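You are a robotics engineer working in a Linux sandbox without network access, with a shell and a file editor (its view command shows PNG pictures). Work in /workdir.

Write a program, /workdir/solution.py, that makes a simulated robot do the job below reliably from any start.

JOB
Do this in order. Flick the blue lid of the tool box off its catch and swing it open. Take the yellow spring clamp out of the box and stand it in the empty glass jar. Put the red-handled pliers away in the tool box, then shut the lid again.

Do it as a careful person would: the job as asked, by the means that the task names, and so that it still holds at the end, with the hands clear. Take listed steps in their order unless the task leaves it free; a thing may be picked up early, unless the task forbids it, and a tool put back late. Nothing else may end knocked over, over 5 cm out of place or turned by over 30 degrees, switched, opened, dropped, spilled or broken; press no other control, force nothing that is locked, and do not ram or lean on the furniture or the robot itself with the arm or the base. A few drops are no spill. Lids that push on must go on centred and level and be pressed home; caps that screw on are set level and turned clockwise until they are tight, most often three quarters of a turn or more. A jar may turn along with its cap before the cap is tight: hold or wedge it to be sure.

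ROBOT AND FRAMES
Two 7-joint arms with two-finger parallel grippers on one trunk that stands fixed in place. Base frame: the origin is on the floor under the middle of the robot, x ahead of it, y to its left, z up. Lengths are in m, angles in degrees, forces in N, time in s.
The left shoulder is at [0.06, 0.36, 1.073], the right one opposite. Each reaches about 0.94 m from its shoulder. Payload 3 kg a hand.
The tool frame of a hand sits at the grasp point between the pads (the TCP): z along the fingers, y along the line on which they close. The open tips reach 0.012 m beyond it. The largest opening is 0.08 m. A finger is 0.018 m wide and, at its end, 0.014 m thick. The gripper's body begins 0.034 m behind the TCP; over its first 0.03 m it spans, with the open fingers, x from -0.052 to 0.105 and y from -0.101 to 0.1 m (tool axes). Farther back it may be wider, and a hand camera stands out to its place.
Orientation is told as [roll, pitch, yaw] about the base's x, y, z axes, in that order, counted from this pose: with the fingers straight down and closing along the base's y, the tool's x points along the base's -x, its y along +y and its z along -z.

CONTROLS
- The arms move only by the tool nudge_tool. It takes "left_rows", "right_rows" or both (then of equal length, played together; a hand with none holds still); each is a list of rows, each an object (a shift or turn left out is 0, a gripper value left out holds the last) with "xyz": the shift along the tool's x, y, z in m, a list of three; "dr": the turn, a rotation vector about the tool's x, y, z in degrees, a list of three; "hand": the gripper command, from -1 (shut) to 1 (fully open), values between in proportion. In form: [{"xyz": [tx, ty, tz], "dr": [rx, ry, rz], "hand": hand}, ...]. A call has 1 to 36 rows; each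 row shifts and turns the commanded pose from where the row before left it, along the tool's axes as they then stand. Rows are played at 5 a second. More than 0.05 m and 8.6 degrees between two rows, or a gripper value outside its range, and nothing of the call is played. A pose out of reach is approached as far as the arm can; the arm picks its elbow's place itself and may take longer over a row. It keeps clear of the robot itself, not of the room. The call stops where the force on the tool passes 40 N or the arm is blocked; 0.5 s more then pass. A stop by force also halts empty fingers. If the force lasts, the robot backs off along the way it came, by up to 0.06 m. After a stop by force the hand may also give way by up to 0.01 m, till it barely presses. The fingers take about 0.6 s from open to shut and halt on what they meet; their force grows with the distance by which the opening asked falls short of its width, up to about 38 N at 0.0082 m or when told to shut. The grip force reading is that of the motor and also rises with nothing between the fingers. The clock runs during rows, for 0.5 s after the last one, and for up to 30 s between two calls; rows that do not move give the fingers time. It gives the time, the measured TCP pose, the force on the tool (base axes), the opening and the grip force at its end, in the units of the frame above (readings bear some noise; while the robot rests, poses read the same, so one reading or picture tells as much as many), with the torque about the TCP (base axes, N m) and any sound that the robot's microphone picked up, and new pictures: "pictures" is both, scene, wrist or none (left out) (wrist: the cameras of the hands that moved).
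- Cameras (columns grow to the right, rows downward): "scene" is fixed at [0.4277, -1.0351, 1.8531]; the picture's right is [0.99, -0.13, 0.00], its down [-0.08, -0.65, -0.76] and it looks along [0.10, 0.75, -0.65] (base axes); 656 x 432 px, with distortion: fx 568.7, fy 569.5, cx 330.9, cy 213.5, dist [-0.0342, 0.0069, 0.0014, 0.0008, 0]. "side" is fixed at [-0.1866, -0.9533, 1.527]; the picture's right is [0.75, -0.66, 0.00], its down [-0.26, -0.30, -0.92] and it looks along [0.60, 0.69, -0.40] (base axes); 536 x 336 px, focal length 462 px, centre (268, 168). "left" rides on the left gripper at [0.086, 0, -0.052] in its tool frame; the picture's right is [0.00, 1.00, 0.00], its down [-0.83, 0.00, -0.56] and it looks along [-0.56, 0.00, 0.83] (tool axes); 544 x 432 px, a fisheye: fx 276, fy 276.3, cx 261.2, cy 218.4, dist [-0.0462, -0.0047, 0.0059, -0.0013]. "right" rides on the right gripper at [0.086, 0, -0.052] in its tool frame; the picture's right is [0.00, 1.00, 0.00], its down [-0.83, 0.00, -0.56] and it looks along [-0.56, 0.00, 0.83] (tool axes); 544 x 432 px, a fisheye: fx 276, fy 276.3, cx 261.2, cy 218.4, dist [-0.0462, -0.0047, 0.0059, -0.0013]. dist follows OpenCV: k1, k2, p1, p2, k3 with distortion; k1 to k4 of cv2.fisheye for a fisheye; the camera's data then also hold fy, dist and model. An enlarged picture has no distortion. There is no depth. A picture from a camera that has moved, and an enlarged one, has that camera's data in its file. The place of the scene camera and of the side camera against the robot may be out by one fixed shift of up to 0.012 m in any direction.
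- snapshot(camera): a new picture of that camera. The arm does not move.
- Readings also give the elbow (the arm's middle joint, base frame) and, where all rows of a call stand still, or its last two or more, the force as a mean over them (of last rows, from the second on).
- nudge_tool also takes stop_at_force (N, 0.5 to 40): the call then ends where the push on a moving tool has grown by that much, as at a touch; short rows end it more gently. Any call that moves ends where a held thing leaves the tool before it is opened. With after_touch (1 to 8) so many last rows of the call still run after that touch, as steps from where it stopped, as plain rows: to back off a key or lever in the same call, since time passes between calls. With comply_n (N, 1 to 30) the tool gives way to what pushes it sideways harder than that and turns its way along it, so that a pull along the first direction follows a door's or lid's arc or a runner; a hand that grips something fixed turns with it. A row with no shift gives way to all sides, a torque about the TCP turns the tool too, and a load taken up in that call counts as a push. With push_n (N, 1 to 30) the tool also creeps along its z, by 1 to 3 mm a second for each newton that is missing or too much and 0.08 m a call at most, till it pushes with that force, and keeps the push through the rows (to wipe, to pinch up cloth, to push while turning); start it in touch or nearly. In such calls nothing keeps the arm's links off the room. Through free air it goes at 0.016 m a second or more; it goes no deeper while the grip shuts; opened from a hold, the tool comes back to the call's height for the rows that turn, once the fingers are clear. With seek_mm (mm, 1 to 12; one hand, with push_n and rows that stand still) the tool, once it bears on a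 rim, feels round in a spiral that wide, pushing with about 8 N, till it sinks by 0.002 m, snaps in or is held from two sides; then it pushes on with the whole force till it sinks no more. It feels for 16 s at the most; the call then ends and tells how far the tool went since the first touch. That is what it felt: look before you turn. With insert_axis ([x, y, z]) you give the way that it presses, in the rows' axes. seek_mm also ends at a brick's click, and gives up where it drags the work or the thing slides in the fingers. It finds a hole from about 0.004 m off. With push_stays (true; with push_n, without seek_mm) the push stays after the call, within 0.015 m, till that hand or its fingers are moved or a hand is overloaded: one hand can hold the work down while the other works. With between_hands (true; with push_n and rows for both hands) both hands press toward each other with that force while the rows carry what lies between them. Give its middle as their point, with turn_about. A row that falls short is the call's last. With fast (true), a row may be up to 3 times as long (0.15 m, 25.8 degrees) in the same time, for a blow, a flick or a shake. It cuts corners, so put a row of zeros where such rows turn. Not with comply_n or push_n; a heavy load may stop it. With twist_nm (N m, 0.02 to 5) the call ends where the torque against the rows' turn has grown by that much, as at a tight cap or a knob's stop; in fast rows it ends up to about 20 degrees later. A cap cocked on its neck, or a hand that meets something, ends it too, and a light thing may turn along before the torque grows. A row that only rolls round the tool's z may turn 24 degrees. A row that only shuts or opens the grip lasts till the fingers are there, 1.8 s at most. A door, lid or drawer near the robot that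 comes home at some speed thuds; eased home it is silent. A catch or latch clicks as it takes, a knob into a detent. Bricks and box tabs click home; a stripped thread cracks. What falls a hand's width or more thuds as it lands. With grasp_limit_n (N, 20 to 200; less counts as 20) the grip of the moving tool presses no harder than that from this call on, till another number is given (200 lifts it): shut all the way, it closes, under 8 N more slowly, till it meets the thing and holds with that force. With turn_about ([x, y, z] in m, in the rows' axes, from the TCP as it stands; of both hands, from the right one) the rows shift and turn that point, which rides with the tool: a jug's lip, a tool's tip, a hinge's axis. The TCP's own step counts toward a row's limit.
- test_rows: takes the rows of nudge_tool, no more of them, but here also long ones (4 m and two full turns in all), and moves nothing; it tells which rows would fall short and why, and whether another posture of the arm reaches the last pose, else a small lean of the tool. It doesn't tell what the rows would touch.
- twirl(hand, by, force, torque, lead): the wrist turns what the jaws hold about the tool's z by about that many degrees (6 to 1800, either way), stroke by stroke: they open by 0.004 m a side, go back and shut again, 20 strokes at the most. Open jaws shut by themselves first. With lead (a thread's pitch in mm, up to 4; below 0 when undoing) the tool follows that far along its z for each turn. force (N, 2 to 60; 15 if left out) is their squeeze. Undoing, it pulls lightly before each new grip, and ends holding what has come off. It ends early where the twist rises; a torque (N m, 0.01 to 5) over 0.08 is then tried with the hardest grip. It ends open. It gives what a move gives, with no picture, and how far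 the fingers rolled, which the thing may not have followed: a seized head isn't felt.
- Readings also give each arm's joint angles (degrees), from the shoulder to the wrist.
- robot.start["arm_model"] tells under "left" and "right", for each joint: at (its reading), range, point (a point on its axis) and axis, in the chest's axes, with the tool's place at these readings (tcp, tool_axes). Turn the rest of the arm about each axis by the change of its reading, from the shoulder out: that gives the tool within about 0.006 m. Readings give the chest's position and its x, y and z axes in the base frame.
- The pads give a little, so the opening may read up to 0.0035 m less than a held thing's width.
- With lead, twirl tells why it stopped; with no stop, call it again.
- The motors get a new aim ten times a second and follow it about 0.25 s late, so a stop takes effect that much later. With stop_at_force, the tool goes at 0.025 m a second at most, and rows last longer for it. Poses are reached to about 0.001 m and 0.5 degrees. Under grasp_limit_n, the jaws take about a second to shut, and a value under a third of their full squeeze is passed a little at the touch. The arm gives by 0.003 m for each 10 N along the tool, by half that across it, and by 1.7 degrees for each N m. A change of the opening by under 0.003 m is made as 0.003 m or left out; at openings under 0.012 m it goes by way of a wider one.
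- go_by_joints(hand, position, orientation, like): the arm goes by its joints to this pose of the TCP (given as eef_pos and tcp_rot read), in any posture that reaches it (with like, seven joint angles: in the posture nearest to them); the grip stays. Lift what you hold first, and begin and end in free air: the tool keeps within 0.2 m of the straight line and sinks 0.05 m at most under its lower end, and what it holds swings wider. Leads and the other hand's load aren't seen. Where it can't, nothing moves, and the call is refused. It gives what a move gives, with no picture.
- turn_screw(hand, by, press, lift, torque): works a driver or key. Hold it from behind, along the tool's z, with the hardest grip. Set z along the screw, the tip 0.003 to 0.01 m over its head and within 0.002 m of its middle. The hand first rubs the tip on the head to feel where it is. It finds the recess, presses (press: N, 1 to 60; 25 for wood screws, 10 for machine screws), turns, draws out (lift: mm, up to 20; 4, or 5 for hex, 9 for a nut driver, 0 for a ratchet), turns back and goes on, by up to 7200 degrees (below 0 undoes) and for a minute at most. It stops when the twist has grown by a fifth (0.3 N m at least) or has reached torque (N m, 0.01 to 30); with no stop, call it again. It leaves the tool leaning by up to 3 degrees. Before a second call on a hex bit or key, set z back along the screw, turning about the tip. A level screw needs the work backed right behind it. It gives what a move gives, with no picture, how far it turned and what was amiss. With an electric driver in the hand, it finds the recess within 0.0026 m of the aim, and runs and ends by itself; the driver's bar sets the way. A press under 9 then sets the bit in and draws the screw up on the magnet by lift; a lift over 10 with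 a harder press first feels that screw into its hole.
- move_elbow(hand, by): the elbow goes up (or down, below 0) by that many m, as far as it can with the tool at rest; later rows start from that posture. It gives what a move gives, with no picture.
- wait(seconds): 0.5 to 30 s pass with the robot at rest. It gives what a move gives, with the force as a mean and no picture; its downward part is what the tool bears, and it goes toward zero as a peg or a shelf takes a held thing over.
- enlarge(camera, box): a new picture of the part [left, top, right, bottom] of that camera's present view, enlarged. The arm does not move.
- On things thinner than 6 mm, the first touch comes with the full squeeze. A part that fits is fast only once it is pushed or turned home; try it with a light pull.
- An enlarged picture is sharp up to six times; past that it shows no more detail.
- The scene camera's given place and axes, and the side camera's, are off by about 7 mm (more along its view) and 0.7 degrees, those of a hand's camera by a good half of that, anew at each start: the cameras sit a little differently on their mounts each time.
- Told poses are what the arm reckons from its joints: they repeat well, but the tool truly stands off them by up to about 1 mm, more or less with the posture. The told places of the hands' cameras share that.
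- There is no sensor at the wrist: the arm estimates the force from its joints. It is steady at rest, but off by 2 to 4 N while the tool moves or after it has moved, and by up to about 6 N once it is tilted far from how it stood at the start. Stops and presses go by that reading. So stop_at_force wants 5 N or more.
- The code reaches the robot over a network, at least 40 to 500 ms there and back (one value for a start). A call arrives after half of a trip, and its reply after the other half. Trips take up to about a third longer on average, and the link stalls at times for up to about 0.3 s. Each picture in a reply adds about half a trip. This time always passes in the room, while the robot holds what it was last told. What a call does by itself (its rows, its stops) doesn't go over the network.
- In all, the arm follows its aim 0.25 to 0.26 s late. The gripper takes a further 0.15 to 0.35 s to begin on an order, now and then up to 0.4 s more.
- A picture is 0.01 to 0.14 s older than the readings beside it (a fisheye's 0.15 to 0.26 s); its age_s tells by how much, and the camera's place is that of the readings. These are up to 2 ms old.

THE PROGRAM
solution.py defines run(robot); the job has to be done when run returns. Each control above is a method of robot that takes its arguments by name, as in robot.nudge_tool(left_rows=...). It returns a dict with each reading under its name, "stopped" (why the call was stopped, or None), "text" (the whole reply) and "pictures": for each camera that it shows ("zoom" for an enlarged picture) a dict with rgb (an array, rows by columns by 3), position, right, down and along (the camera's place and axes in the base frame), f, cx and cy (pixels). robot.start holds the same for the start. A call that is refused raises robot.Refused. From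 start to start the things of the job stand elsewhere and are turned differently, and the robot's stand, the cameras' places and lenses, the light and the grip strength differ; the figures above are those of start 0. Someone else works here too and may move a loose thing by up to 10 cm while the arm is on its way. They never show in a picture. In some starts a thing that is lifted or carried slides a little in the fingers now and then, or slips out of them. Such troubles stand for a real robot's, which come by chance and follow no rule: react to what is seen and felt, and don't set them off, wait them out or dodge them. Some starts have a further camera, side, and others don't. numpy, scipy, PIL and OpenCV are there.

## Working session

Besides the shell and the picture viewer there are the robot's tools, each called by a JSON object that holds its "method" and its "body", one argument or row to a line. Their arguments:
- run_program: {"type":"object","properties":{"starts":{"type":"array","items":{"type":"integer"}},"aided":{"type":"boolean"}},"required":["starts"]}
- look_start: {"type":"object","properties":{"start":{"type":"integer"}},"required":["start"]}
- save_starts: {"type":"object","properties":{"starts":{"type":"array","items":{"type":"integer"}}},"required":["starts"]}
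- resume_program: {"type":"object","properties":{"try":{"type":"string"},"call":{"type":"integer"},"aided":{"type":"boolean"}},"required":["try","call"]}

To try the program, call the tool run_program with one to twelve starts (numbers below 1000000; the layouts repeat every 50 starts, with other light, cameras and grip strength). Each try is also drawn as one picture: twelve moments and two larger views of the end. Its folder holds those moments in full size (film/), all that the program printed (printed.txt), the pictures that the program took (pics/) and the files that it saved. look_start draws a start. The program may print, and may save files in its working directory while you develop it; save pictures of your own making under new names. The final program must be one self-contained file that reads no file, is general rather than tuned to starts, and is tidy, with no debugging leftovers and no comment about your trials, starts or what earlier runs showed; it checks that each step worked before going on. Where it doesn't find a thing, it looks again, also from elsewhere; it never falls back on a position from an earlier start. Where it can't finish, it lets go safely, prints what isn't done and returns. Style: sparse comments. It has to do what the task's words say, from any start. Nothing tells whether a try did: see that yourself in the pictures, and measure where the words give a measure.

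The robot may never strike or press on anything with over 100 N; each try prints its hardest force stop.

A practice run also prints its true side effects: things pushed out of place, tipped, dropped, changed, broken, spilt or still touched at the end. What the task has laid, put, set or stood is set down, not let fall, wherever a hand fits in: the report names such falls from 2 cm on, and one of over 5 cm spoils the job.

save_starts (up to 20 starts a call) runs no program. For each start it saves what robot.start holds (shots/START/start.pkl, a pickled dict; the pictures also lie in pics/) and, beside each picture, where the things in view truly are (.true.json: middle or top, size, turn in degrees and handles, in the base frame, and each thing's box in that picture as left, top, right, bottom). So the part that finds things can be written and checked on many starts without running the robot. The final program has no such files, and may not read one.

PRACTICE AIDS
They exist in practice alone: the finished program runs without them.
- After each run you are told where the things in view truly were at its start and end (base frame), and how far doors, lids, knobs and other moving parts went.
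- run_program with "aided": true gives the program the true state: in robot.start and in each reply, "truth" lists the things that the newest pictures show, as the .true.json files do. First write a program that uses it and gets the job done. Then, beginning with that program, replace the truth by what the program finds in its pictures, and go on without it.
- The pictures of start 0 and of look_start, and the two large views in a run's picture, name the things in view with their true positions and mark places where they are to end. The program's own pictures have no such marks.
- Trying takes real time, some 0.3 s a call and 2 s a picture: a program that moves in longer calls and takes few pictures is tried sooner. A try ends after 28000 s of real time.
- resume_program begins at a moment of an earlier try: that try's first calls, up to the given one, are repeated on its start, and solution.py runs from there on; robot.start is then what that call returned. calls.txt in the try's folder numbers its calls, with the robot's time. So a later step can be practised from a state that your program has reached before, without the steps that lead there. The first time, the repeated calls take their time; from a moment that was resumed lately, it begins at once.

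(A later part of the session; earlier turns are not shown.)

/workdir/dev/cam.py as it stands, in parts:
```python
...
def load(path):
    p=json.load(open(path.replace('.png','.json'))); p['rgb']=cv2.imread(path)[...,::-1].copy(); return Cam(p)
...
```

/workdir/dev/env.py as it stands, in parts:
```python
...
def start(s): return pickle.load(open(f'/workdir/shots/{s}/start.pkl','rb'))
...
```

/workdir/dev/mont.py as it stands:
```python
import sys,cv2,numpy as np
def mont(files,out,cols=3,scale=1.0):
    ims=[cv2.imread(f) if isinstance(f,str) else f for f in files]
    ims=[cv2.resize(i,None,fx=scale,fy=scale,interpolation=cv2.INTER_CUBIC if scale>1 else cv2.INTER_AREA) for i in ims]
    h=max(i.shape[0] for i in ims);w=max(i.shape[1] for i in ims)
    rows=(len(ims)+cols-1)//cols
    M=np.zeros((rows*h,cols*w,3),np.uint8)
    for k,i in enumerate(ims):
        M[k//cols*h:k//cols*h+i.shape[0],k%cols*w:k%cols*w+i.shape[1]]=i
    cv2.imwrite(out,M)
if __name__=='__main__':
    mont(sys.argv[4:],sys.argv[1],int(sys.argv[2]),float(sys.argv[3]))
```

```bash
cd /workdir && cat dev/e11.py dev/e14.py dev/e15.py dev/e16.py; cat shots/0/pics/*scene*.true.json | head -80; ls shots/0 shots/0/pics
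```

```text
import warnings; warnings.simplefilter('ignore')
def run(robot):
    g=Rig(robot)
    def st():
        t=tr(robot.snapshot(camera='scene')); print('   ',[(x.get('centre'),x.get('now'),x.get('tilt'),x.get('yaw')) for x in t if 'centre' in x]); return t
    R=rpy(0,-90,0)@Rz(180)
    piv=np.array([0.791,0,0.944])
    r=g.go('right',([0.569,0,0.925],R),step=0.004); print(extra(r))
    g.go('right',([0.54,0,0.96],R),hand=1)
    def pose(a,sh=0):
        Q=Ry(a*0.45)@R
        c=piv+[sh,0,0]+Ry(a)@np.array([-0.213,0,0.006])
        return c-Q@[-0.0055,0,0.008],Q
    g.go('right',pose(2.4),step=0.005)
    g.snap('right','b')
    g.grip('right',-1)
    def arc(a0,a1,s0,s1,**k):
        n=int(abs(a1-a0)/3)+2
        r=g.go('right',*[pose(a,s) for a,s in zip(np.linspace(a0,a1,n),np.linspace(s0,s1,n))][1:],step=0.02,**k); print(a1,extra(r)); 
    for a0,a1,s0,s1 in ((2.4,10,0,-0.02),(10,45,-.02,-.02),(45,80,-.02,-.02),(80,95,-.02,-.02),(95,101,-.02,-.02),(101,104,-.02,-.02)):
        arc(a0,a1,s0,s1); st()
    g.snap('right','c')
    g.grip('right',1); st()
    p,Q=g.pose('right')
    g.go('right',(p+[-0.05,0,0.02],Q))
    g.snap('right','d')
    g.snap('left','e')
import warnings; warnings.simplefilter('ignore')
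def run(robot):
    g=Rig(robot)
    def st(c='side'):
        r=robot.snapshot(camera='right')
        t=tr(r,('spring clamp','preserving jar')); print('   ',[{k:v for k,v in x.items() if k not in('size','name')} for x in t]); return t
    g.go('right',([0.69,-0.001,0.84],rpy(0,0,0)),step=0.01)
    g.go('right',([0.696,-0.001,0.84],rpy(0,0,0)),step=0.003); st()
    g.grip('right',0.068/0.04-1); st()
    g.grip('right',0.068/0.04-1)
    g.go('right',([0.69,-0.001,1.0],rpy(0,0,0))); st()
    g.go('right',([0.65,-0.1,1.15],rpy(0,0,0)))
    R=Rz(45)@rpy(0,-90,0)
    c=np.array([0.61,-0.373,0])-0.005*R[:,2]
    joints(g,'right',c+[0,0,1.12],R,[-10,15,-10,135,110,75,-155])
    g.go('right',(c+[0,0,1.05],R)); st()
    for z in (1.02,0.99,0.96,0.945,0.93):
        r=g.go('right',(c+[0,0,z],R),step=0.003,stop_at_force=12); st()
        if r['stopped']: break
    robot.enlarge(camera='scene',box=[300,280,480,430])
    g.grip('right',1); st()
    p,Q=g.pose('right')
    g.go('right',(p-0.06*R[:,2],R),step=0.01); st()
    g.go('right',(p-0.1*R[:,2]+[0,0,0.1],R)); st()
    robot.enlarge(camera='side',box=[290,150,440,300])
import warnings; warnings.simplefilter('ignore')
def run(robot):
    g=Rig(robot)
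    def st(c='side'):
        r=robot.snapshot(camera='right')
        t=tr(r,('spring clamp','preserving jar')); print('   ',[{k:v for k,v in x.items() if k not in('size','name')} for x in t]); return t
    R=Rz(45)@rpy(0,-57,0)
    c=np.array([0.61,-0.373,0])-R@[-0.0066,0,0.0072]; c[2]=0
    g.go('right',(c+[0,0,1.10],R)); st()
    g.go('right',(c+[0,0,1.06],R)); st()
    for z in (1.02,0.99,0.97,0.955,0.93):
        r=g.go('right',(c+[0,0,z],R),step=0.003,stop_at_force=12); st()
        if r['stopped']: break
    robot.enlarge(camera='scene',box=[300,280,480,430])
    g.grip('right',1); st()
    p,Q=g.pose('right')
    u=np.array([0.707,0.707,0])
    g.go('right',(p-0.04*u,R),step=0.01); st()
    g.go('right',(p-0.08*u+[0,0,0.1],R)); st()
    g.go('right',(p+[-0.1,0.1,0.25],R))
    robot.enlarge(camera='side',box=[290,150,440,300])
import warnings; warnings.simplefilter('ignore')
def run(robot):
    g=Rig(robot)
    def st(c='left',names=('tool box','pliers')):
        r=robot.snapshot(camera=c)
        t=tr(r,names); print('   ',[{k:v for k,v in x.items() if k not in('size','name')} for x in t if 'centre' in x]); return t
    g.go('right',([0.45,-0.4,1.25],Rz(45)@rpy(0,-57,0)))
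    V=rpy(0,0,0)
    g.go('left',([0.62,0.05,1.1],V),hand=-1); st()
    g.go('left',([0.666,0.05,1.0],V)); st()
    g.go('left',([0.666,0.0,0.925],V)); st()
    g.go('left',([0.60,0.0,0.925],V))
    g.go('left',([0.574,0.0,0.925],V),step=0.003); st()
    g.go('left',([0.73,0.0,0.925],V))
    g.go('left',([0.752,0.0,0.925],V),step=0.003); st()
    g.go('left',([0.66,0.0,0.925],V),([0.66,0.0,1.05],V),([0.6,0.3,1.05],V),hand=1); st()
    R=rpy(0,0,86)
    g.go('left',([0.555,0.33,1.0],R)); st()
    g.go('left',([0.555,0.33,0.9],R)); st()
{"time_s": 0.0, "things": [{"name": "tool box lid", "centre": [0.679, 0.0, 0.987], "handles": [[0.573, 0.0, 0.95]], "moves": "turns", "axis": [0.0, 1.0, 0.0], "pivot": [0.786, 0.0, 0.944], "now": -0.0, "shut_open": [0.0, 105.0], "box": [331, 150, 447, 279]}, {"name": "preserving jar", "centre": [0.61, -0.373, 0.876], "size": [0.086, 0.084, 0.112], "yaw": -143.0, "tilt": 0, "foot_top_z": [0.82, 0.932], "box": [360, 334, 405, 398]}, {"name": "pliers", "centre": [0.56, 0.346, 0.828], "size": [0.173, 0.04, 0.016], "yaw": 86.0, "tilt": 1, "foot_top_z": [0.818, 0.837], "handles": [[0.55, 0.306, 0.827]], "box": [318, 166, 327, 193]}, {"name": "cheese safe right door", "centre": [0.439, 0.57, 1.3], "handles": [[0.33, 0.533, 1.25]], "moves": "turns", "axis": [0.0, 0.0, 1.0], "pivot": [0.587, 0.562, 1.05], "now": 0.0, "shut_open": [0.0, 95.0], "box": [242, -11, 260, -2]}]}shots/0:
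pics
start.pkl

shots/0/pics:
000_left.json
000_left.png
000_left.true.json
000_right.json
000_right.png
000_right.true.json
000_scene.json
000_scene.png
000_scene.true.json
000_side.json
000_side.png
000_side.true.json
```

View /workdir/start0/pics/000_scene.png

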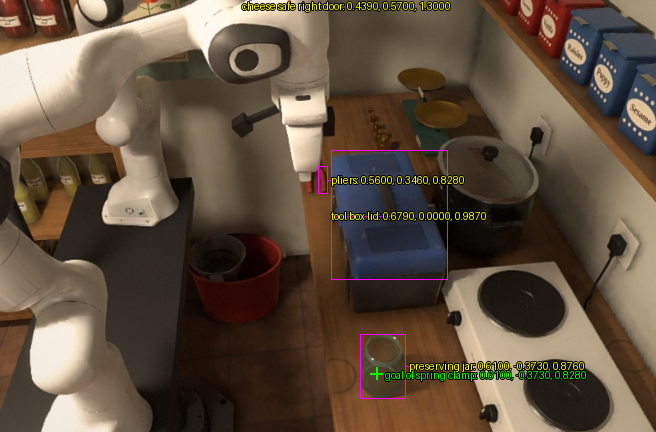

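```bash
cd /workdir && python dev/mont.py pics/m.png 4 0.75 shots/{0,3,7,43,12,21}/pics/000_{left,right}.png && cat > dev/lay.py <<'E'
exec(open('/workdir/dev/env.py').read())
for s in range(50):
    d={}
    for f in glob.glob(f'/workdir/shots/{s}/pics/*.true.json'):
        for t in json.load(open(f))['things']: d[t['name']]=t
    st=start(s)
    print(s, 'lid',d['tool box lid']['centre'][:2],d['tool box lid']['axis'][:2],'jar',d.get('preserving jar',{}).get('centre',[0,0])[:2],'pl',d.get('pliers',{}).get('centre',[0,0])[:2],d.get('pliers',{}).get('yaw'), 'side' in st['pictures'], [k for k in d if k not in ('tool box lid','preserving jar','pliers','tool box') and 'cheese' not in k])
E
python dev/lay.py
```

```text
0 lid [0.679, 0.0] [0.0, 1.0] jar [0.61, -0.373] pl [0.56, 0.346] 86.0 True []
1 lid [0.679, 0.05] [0.0, 1.0] jar [0.55, -0.363] pl [0.589, 0.416] -60.0 True []
2 lid [0.679, 0.0] [0.0, 1.0] jar [0.652, -0.477] pl [0.611, 0.284] 169.0 True []
3 lid [0.729, 0.0] [0.0, 1.0] jar [0.68, -0.39] pl [0.677, 0.483] -141.0 True []
4 lid [0.679, 0.05] [0.0, 1.0] jar [0.61, -0.459] pl [0.588, 0.486] -171.0 True []
5 lid [0.629, 0.0] [0.0, 1.0] jar [0.504, -0.366] pl [0.541, 0.461] 50.0 True []
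6 lid [0.629, 0.0] [0.0, 1.0] jar [0.589, -0.378] pl [0.612, 0.407] -72.0 True []
7 lid [0.679, 0.0] [0.0, 1.0] jar [0.587, -0.512] pl [0.653, 0.313] 49.0 True []
8 lid [0.629, 0.0] [0.0, 1.0] jar [0.538, -0.312] pl [0.523, 0.486] 121.0 True []
9 lid [0.679, 0.0] [0.0, 1.0] jar [0.553, -0.3] pl [0.601, 0.373] 102.0 True []
10 lid [0.629, 0.0] [0.0, 1.0] jar [0.512, -0.416] pl [0.605, 0.286] 20.0 True []
11 lid [0.679, 0.0] [0.0, 1.0] jar [0.56, -0.515] pl [0.553, 0.396] -94.0 True []
12 lid [0.679, 0.0] [0.0, 1.0] jar [0.609, -0.402] pl [0.65, 0.268] -173.0 True []
13 lid [0.679, 0.0] [0.0, 1.0] jar [0.65, -0.498] pl [0.572, 0.462] -86.0 True []
14 lid [0.629, 0.0] [0.0, 1.0] jar [0.569, -0.436] pl [0.617, 0.355] -27.0 True []
15 lid [0.679, 0.0] [0.0, 1.0] jar [0.639, -0.367] pl [0.55, 0.444] -111.0 True []
16 lid [0.679, 0.0] [0.0, 1.0] jar [0.624, -0.536] pl [0.576, 0.408] 89.0 True []
17 lid [0.679, 0.0] [0.0, 1.0] jar [0.557, -0.28] pl [0.649, 0.424] 42.0 True []
18 lid [0.629, 0.0] [0.0, 1.0] jar [0.614, -0.291] pl [0.584, 0.522] -146.0 True []
19 lid [0.729, 0.0] [0.0, 1.0] jar [0.627, -0.386] pl [0.702, 0.262] 1.0 True []
20 lid [0.679, 0.0] [0.0, 1.0] jar [0.615, -0.432] pl [0.65, 0.416] 66.0 True []
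21 lid [0.679, 0.0] [0.0, 1.0] jar [0.605, -0.367] pl [0.61, 0.373] 84.0 True []
22 lid [0.729, 0.05] [0.0, 1.0] jar [0.61, -0.425] pl [0.642, 0.454] -81.0 True []
23 lid [0.679, 0.05] [0.0, 1.0] jar [0.62, -0.423] pl [0.57, 0.5] -105.0 True []
24 lid [0.579, 0.0] [0.0, 1.0] jar [0.468, -0.394] pl [0.54, 0.487] 66.0 True []
25 lid [0.679, 0.0] [0.0, 1.0] jar [0.55, -0.485] pl [0.614, 0.522] 96.0 True []
26 lid [0.629, 0.05] [0.0, 1.0] jar [0.531, -0.332] pl [0.581, 0.59] 146.0 True []
27 lid [0.679, 0.0] [0.0, 1.0] jar [0.592, -0.41] pl [0.55, 0.325] 93.0 True []
28 lid [0.729, 0.0] [0.0, 1.0] jar [0.642, -0.432] pl [0.643, 0.529] -61.0 True []
29 lid [0.679, 0.0] [0.0, 1.0] jar [0.637, -0.363] pl [0.63, 0.407] -149.0 True []
30 lid [0.629, 0.0] [0.0, 1.0] jar [0.514, -0.329] pl [0.608, 0.328] -78.0 True []
31 lid [0.679, 0.0] [0.0, 1.0] jar [0.611, -0.482] pl [0.627, 0.484] 175.0 True []
32 lid [0.679, 0.05] [0.0, 1.0] jar [0.598, -0.28] pl [0.6, 0.441] -3.0 True []
33 lid [0.729, 0.0] [0.0, 1.0] jar [0.651, -0.513] pl [0.618, 0.473] -18.0 True []
34 lid [0.679, 0.0] [0.0, 1.0] jar [0.634, -0.434] pl [0.592, 0.407] 128.0 True []
35 lid [0.679, 0.05] [0.0, 1.0] jar [0.557, -0.228] pl [0.656, 0.38] 52.0 True []
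36 lid [0.679, 0.0] [0.0, 1.0] jar [0.567, -0.38] pl [0.636, 0.327] -171.0 True []
37 lid [0.729, 0.0] [0.0, 1.0] jar [0.6, -0.535] pl [0.707, 0.35] -59.0 True []
38 lid [0.729, 0.0] [0.0, 1.0] jar [0.609, -0.377] pl [0.578, 0.332] 88.0 True []
39 lid [0.629, 0.0] [0.0, 1.0] jar [0.586, -0.492] pl [0.549, 0.349] 2.0 True []
40 lid [0.679, 0.0] [0.0, 1.0] jar [0.659, -0.283] pl [0.602, 0.497] -7.0 True []
41 lid [0.729, 0.0] [0.0, 1.0] jar [0.668, -0.339] pl [0.703, 0.368] -24.0 True []
42 lid [0.679, 0.0] [0.0, 1.0] jar [0.647, -0.442] pl [0.665, 0.454] 41.0 True []
43 lid [0.515, -0.445] [0.71, 0.71] jar [0.125, -0.807] pl [0.87, -0.046] -176.0 True ['poppy tin', 'sesame tin', 'poppy tin lid']
44 lid [0.629, 0.05] [0.0, 1.0] jar [0.557, -0.238] pl [0.506, 0.362] -70.0 True []
45 lid [0.679, 0.0] [0.0, 1.0] jar [0.631, -0.491] pl [0.614, 0.253] -171.0 True []
46 lid [0.679, 0.0] [0.0, 1.0] jar [0.631, -0.475] pl [0.613, 0.353] 41.0 True []
47 lid [0.679, 0.0] [0.0, 1.0] jar [0.636, -0.385] pl [0.629, 0.408] 58.0 True []
48 lid [0.679, 0.0] [0.0, 1.0] jar [0.557, -0.341] pl [0.631, 0.464] -161.0 True []
49 lid [0.679, 0.0] [0.0, 1.0] jar [0.589, -0.289] pl [0.651, 0.345] 91.0 True []
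```

View /workdir/pics/m.png

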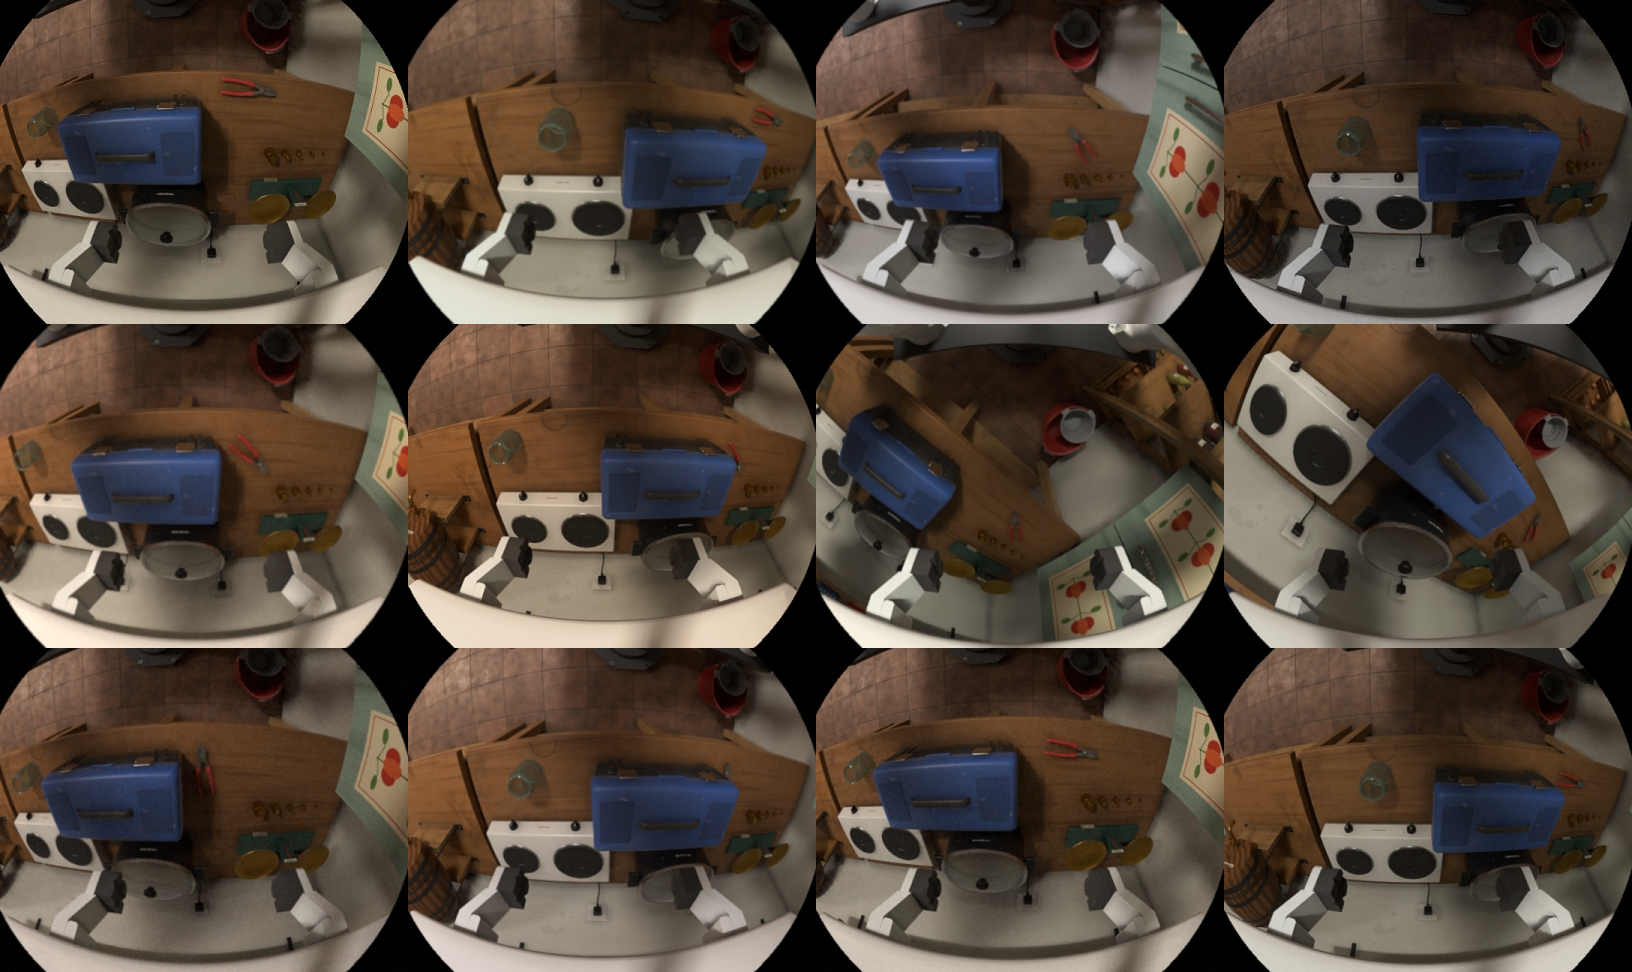

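```bash
cd /workdir && for r in runs/*; do echo $r: $(ls $r/pics 2>/dev/null | grep png | tr '\n' ' ') $(ls $r | grep pkl| tr '\n' ' '); done | cut -c1-700; cat dev/e7.py; cat runs/011_start2/printed.txt | cut -c1-250
```

```text
runs/004_start0: 000_left.png 000_right.png 000_scene.png 000_side.png 003_right.png 005_zoom.png 007_right.png 008_zoom.png 011_right.png 012_scene.png 013_side.png 016_right.png 018_left.png 020_scene.png a.pkl az.pkl b.pkl bz.pkl c.pkl d.pkl e.pkl f.pkl g.pkl h.pkl
runs/005_start0: 000_left.png 000_right.png 000_scene.png 000_side.png 008_right.png 021_right.png 023_scene.png a.pkl b.pkl
runs/006_start0: 000_left.png 000_right.png 000_scene.png 000_side.png 004_right.png 007_zoom.png 010_zoom.png 016_scene.png 019_scene.png 022_scene.png a.pkl b.pkl
runs/007_start0: 000_left.png 000_right.png 000_scene.png 000_side.png 004_right.png 009_scene.png 012_scene.png 015_scene.png 018_scene.png 020_right.png a.pkl b.pkl
runs/008_start0: 000_left.png 000_right.png 000_scene.png 000_side.png 002_right.png 008_left.png 010_left.png 012_zoom.png a.pkl b.pkl c.pkl d.pkl
runs/009_start0: 000_left.png 000_right.png 000_scene.png 000_side.png 020_scene.png 021_left.png 022_side.png a.pkl
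runs/010_start0: 000_left.png 000_right.png 000_scene.png 000_side.png 012_scene.png 028_scene.png 034_scene.png 038_scene.png 040_scene.png a.pkl
runs/011_start0: 000_left.png 000_right.png 000_scene.png 000_side.png 007_scene.png
runs/011_start2: 000_left.png 000_right.png 000_scene.png 000_side.png 007_scene.png
runs/011_start7: 000_left.png 000_right.png 000_scene.png 000_side.png 007_scene.png
runs/012_start0: 008_scene.png 011_scene.png
runs/013_start0: 009_scene.png 012_scene.png 014_scene.png 016_scene.png 018_scene.png 020_scene.png 022_scene.png 024_scene.png 026_scene.png 028_scene.png 030_scene.png 032_scene.png 034_right.png 037_right.png 039_right.png 040_scene.png a.pkl b.pkl c.pkl
runs/014_start0: 009_scene.png 011_scene.png 013_right.png 016_right.png 019_scene.png 021_scene.png 023_scene.png 025_scene.png 027_scene.png 029_scene.png 031_scene.png 033_scene.png 034_right.png 036_scene.png 038_scene.png 040_scene.png 042_scene.png 044_scene.png 046_scene.png 048_scene.png a.pkl b.pkl c.pkl
runs/015_start0: 009_scene.png 014_right.png 018_scene.png 020_scene.png 022_scene.png 024_scene.png 026_scene.png 028_scene.png 029_right.png 031_scene.png 033_right.png 034_left.png b.pkl c.pkl d.pkl e.pkl
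runs/016_start0: 041_zoom.png 042_left.png 044_right.png 047_right.png 049_right.png 052_right.png 054_right.png 057_right.png 059_right.png 061_right.png 064_right.png 066_right.png h1.pkl h2.pkl
runs/017_start0: 072_zoom.png 073_right.png 076_zoom.png 077_right.png 079_zoom.png 080_right.png 083_zoom.png 084_right.png 086_zoom.png 087_right.png a.pkl
runs/018_start0: 050_right.png 053_right.png 056_right.png 062_right.png 065_right.png 067_right.png 070_right.png 072_right.png 075_right.png 076_zoom.png 078_right.png 081_right.png 083_right.png 084_zoom.png
runs/019_start0: 063_right.png 065_right.png 068_right.png 070_right.png 073_right.png 075_right.png 078_right.png 079_zoom.png 081_right.png 084_right.png 086_right.png 089_zoom.png
runs/020_start0: 093_left.png 096_left.png 098_left.png 102_left.png 105_left.png 108_left.png 110_left.png 113_left.png
def run(robot):
    g=Rig(robot)
    lid=[t for t in robot.start['truth'] if t['name']=='tool box lid'][0]
    o=np.array(lid['handles'][0])-[0.573,0,0.95]
    R=Rz(20)@rpy(0,-90,0)@Rz(-90)
    joints(g,'right',o+[0.5,-0.1,1.1],R,[45,20,0,130,-128,70,70])
    g.go('right',(o+[0.5,0.02,0.95],R),hand=-0.3)
    g.go('right',(o+[0.55,0.02,0.95],R))
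    g.go('right',(o+[0.5615,0.02,0.95],R),step=0.004)
    g.grip('right',-1)
    L=Rz(-30)@Ry(15)@rpy(0,-90,0)@Rz(90)
    joints(g,'left',o+[0.47,0.22,1.1],L,[35,-10,0,150,-150,50,-170])
    g.go('left',(o+[0.52,0.17,0.92],L),hand=-1)
    g.go('left',(o+[0.55,0.10,0.915],L),step=0.01)
    g.snap('scene','a')
    for x in (0.556,0.559,0.562,0.565,0.568):
        r=g.go('left',(o+[x,0.10,0.915],L),step=0.002); g.say('right')
    print(tr(robot.snapshot(camera='scene')))
    piv=o+np.array([0.786,0,0.944]); p,_=g.cmd['right']
    for a in [0.5,1,1.5,2,2.5,3,4,6]:
        r=g.go('right',(piv+Ry(a)@(p-piv),Ry(a)@R),step=0.002); g.say('left')
        print(extra(r))
        if a in (2,4,6): print(tr(robot.snapshot(camera='scene')))
solution.py:59: UserWarning: Gimbal lock detected. Setting third angle to zero since it is not possible to uniquely determine all angles.
  joints(g,'right',o+[0.5,-0.05,1.1],R,[45,20,0,130,-128,70,-19])
right 3.7 [0.4999, -0.0505, 1.0999] [-89.3, 89.7, 90.9] F [0.6, 3.6, 3.3] op 0.0802 0.0 q [43.0, -9.9, 4.9, 147.0, -123.4, 62.2, -33.7] None 
[]
0.05 [0.5678, -0.0004, 0.9734] [-0.4, 2.6, -0.2] []
[([0.689, 0.0, 1.004], 9.7, None), ([0.681, 0.0, 0.881], None, 0)]
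```

```bash
cd /workdir && python dev/mont.py pics/m.png 3 1.0 runs/004_start0/pics/{003,007,011}_right.png runs/005_start0/pics/008_right.png runs/015_start0/pics/{014,033}_right.png runs/016_start0/pics/{044,047}_right.png runs/020_start0/pics/110_left.png
```

```text
(no output)
```

View /workdir/pics/m.png

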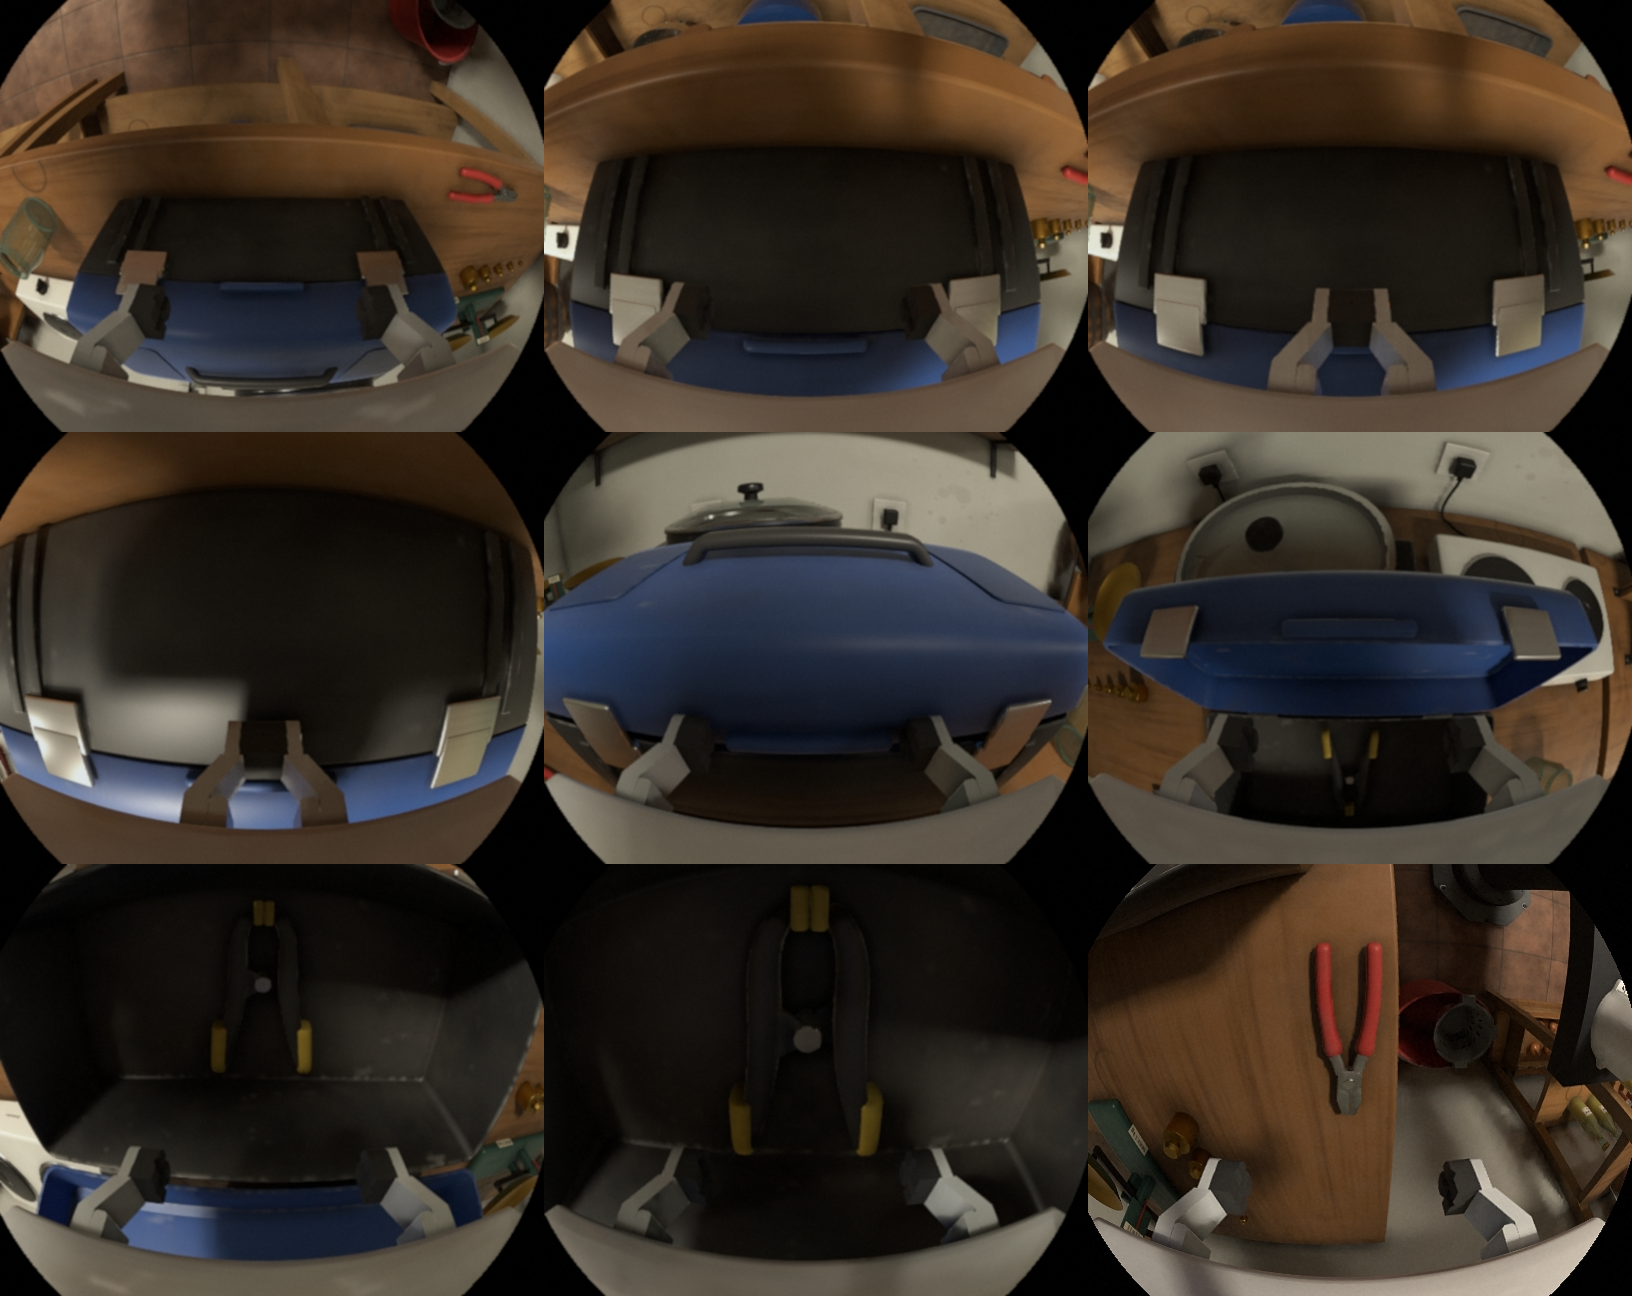

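```bash
cd /workdir && python dev/mont.py pics/m.png 4 0.8 runs/018_start0/pics/{053,056,062,067}_right.png runs/019_start0/pics/{063,065,068,070,075,081,084,086}_right.png; cut -c1-330 runs/019_start0/printed.txt
```

```text
right 82.6 [0.6036, -0.3799, 1.0991] [-0.2, -57.0, 44.7] F [-1.1, 1.6, 2.7] op 0.0678 9.5 q [-17.8, -10.8, 6.6, 137.0, 78.2, 46.1, -110.9] None 
    [{'centre': [0.625, -0.388, 1.062], 'yaw': -41.0, 'tilt': 90, 'foot_top_z': [0.985, 1.14], 'handles': [[0.608, -0.371, 1.097]]}, {'centre': [0.61, -0.373, 0.876], 'yaw': -143.0, 'tilt': 0, 'foot_top_z': [0.82, 0.932]}]
right 84.8 [0.6032, -0.3798, 1.0591] [-0.3, -57.2, 44.9] F [-1.0, 1.1, 1.5] op 0.0678 9.6 q [-17.2, -7.0, 6.4, 138.2, 83.0, 44.7, -117.8] None 
    [{'centre': [0.625, -0.388, 1.023], 'yaw': -41.0, 'tilt': 90, 'foot_top_z': [0.946, 1.1], 'handles': [[0.608, -0.371, 1.058]]}, {'centre': [0.61, -0.373, 0.876], 'yaw': -143.0, 'tilt': 0, 'foot_top_z': [0.82, 0.932]}]
right 89.5 [0.6038, -0.3793, 1.0189] [-0.3, -57.1, 44.9] F [-1.4, 1.6, 1.8] op 0.0678 9.1 q [-16.7, -2.5, 6.4, 138.6, 87.8, 43.6, -124.6] None 
    [{'centre': [0.626, -0.388, 0.982], 'yaw': -41.0, 'tilt': 90, 'foot_top_z': [0.905, 1.059], 'handles': [[0.608, -0.37, 1.017]]}, {'centre': [0.61, -0.373, 0.876], 'yaw': -143.0, 'tilt': 0, 'foot_top_z': [0.82, 0.932]}]
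right 93.6 [0.6038, -0.3794, 0.9882] [-0.2, -57.1, 44.8] F [-1.3, 2.0, 3.0] op 0.0678 9.5 q [-16.5, 1.2, 6.3, 138.5, 91.4, 43.2, -129.8] None 
    [{'centre': [0.626, -0.388, 0.952], 'yaw': -41.0, 'tilt': 90, 'foot_top_z': [0.875, 1.029], 'handles': [[0.609, -0.37, 0.987]]}, {'centre': [0.61, -0.373, 0.876], 'yaw': -143.0, 'tilt': 0, 'foot_top_z': [0.82, 0.932]}]
right 96.8 [0.604, -0.3789, 0.9686] [-0.2, -57.1, 44.8] F [0.2, 1.8, 1.3] op 0.0678 10.0 q [-16.5, 3.8, 6.3, 138.2, 93.8, 43.1, -133.1] None 
    [{'centre': [0.626, -0.387, 0.932], 'yaw': -41.0, 'tilt': 90, 'foot_top_z': [0.855, 1.009], 'handles': [[0.609, -0.37, 0.967]]}, {'centre': [0.61, -0.373, 0.876], 'yaw': -143.0, 'tilt': 0, 'foot_top_z': [0.82, 0.932]}]
right 99.8 [0.6042, -0.3788, 0.9535] [-0.3, -57.1, 44.8] F [-0.1, 1.8, 3.0] op 0.0678 9.3 q [-16.4, 5.8, 6.2, 137.9, 95.4, 43.1, -135.7] None 
    [{'centre': [0.626, -0.387, 0.917], 'yaw': -41.0, 'tilt': 90, 'foot_top_z': [0.84, 0.994], 'handles': [[0.609, -0.37, 0.952]]}, {'centre': [0.61, -0.373, 0.876], 'yaw': -143.0, 'tilt': 0, 'foot_top_z': [0.82, 0.932]}]
right 102.8 [0.6035, -0.3802, 0.9464] [-0.1, -57.1, 44.7] F [-1.3, -0.1, 3.2] op 0.0673 7.0 q [-16.5, 6.7, 6.1, 137.8, 96.0, 43.3, -136.7] stopped in row 6 (right hand): the force on the tool changed by as much as was asked; the commanded pose now lies on the row's line, as far along as the tool got 
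    [{'centre': [0.629, -0.386, 0.912], 'yaw': 3.0, 'tilt': 96, 'foot_top_z': [0.834, 0.99], 'handles': [[0.609, -0.371, 0.946]]}, {'centre': [0.611, -0.373, 0.876], 'yaw': -143.0, 'tilt': 0, 'foot_top_z': [0.82, 0.933]}]
right 106.3 [0.6037, -0.3792, 0.9467] [-0.2, -57.1, 44.8] F [-0.4, 0.1, 2.2] op 0.0801 0.0 q [-16.4, 6.7, 6.2, 137.8, 96.2, 43.1, -136.8] None 
    [{'centre': [0.628, -0.387, 0.911], 'yaw': 9.0, 'tilt': 96, 'foot_top_z': [0.833, 0.989], 'handles': [[0.609, -0.372, 0.946]]}, {'centre': [0.611, -0.374, 0.876], 'yaw': -143.0, 'tilt': 0, 'foot_top_z': [0.82, 0.932]}]
right 109.0 [0.576, -0.4075, 0.9468] [0.4, -56.8, 44.8] F [-0.3, 2.1, 1.9] op 0.0801 0.0 q [-18.9, 3.9, 3.6, 141.4, 92.0, 46.6, -136.9] None 
    [{'centre': [0.628, -0.387, 0.911], 'yaw': 9.0, 'tilt': 96, 'foot_top_z': [0.833, 0.989], 'handles': [[0.609, -0.372, 0.946]]}, {'centre': [0.611, -0.374, 0.876], 'yaw': -143.0, 'tilt': 0, 'foot_top_z': [0.82, 0.932]}]
right 111.6 [0.5474, -0.436, 1.0464] [0.4, -56.7, 44.7] F [-1.5, 1.3, 1.0] op 0.0801 0.0 q [-21.6, -11.8, 0.4, 144.6, 77.2, 51.9, -121.0] None 
    [{'centre': [0.628, -0.387, 0.911], 'yaw': 9.0, 'tilt': 96, 'foot_top_z': [0.833, 0.989], 'handles': [[0.609, -0.372, 0.946]]}, {'centre': [0.611, -0.374, 0.876], 'yaw': -143.0, 'tilt': 0, 'foot_top_z': [0.82, 0.932]}]
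right 115.2 [0.5046, -0.2786, 1.1966] [0.4, -56.7, 44.6] F [0.1, 0.5, 1.2] op 0.0801 0.1 q [-15.1, -39.1, 14.4, 149.3, 73.0, 47.8, -88.4] None 
```

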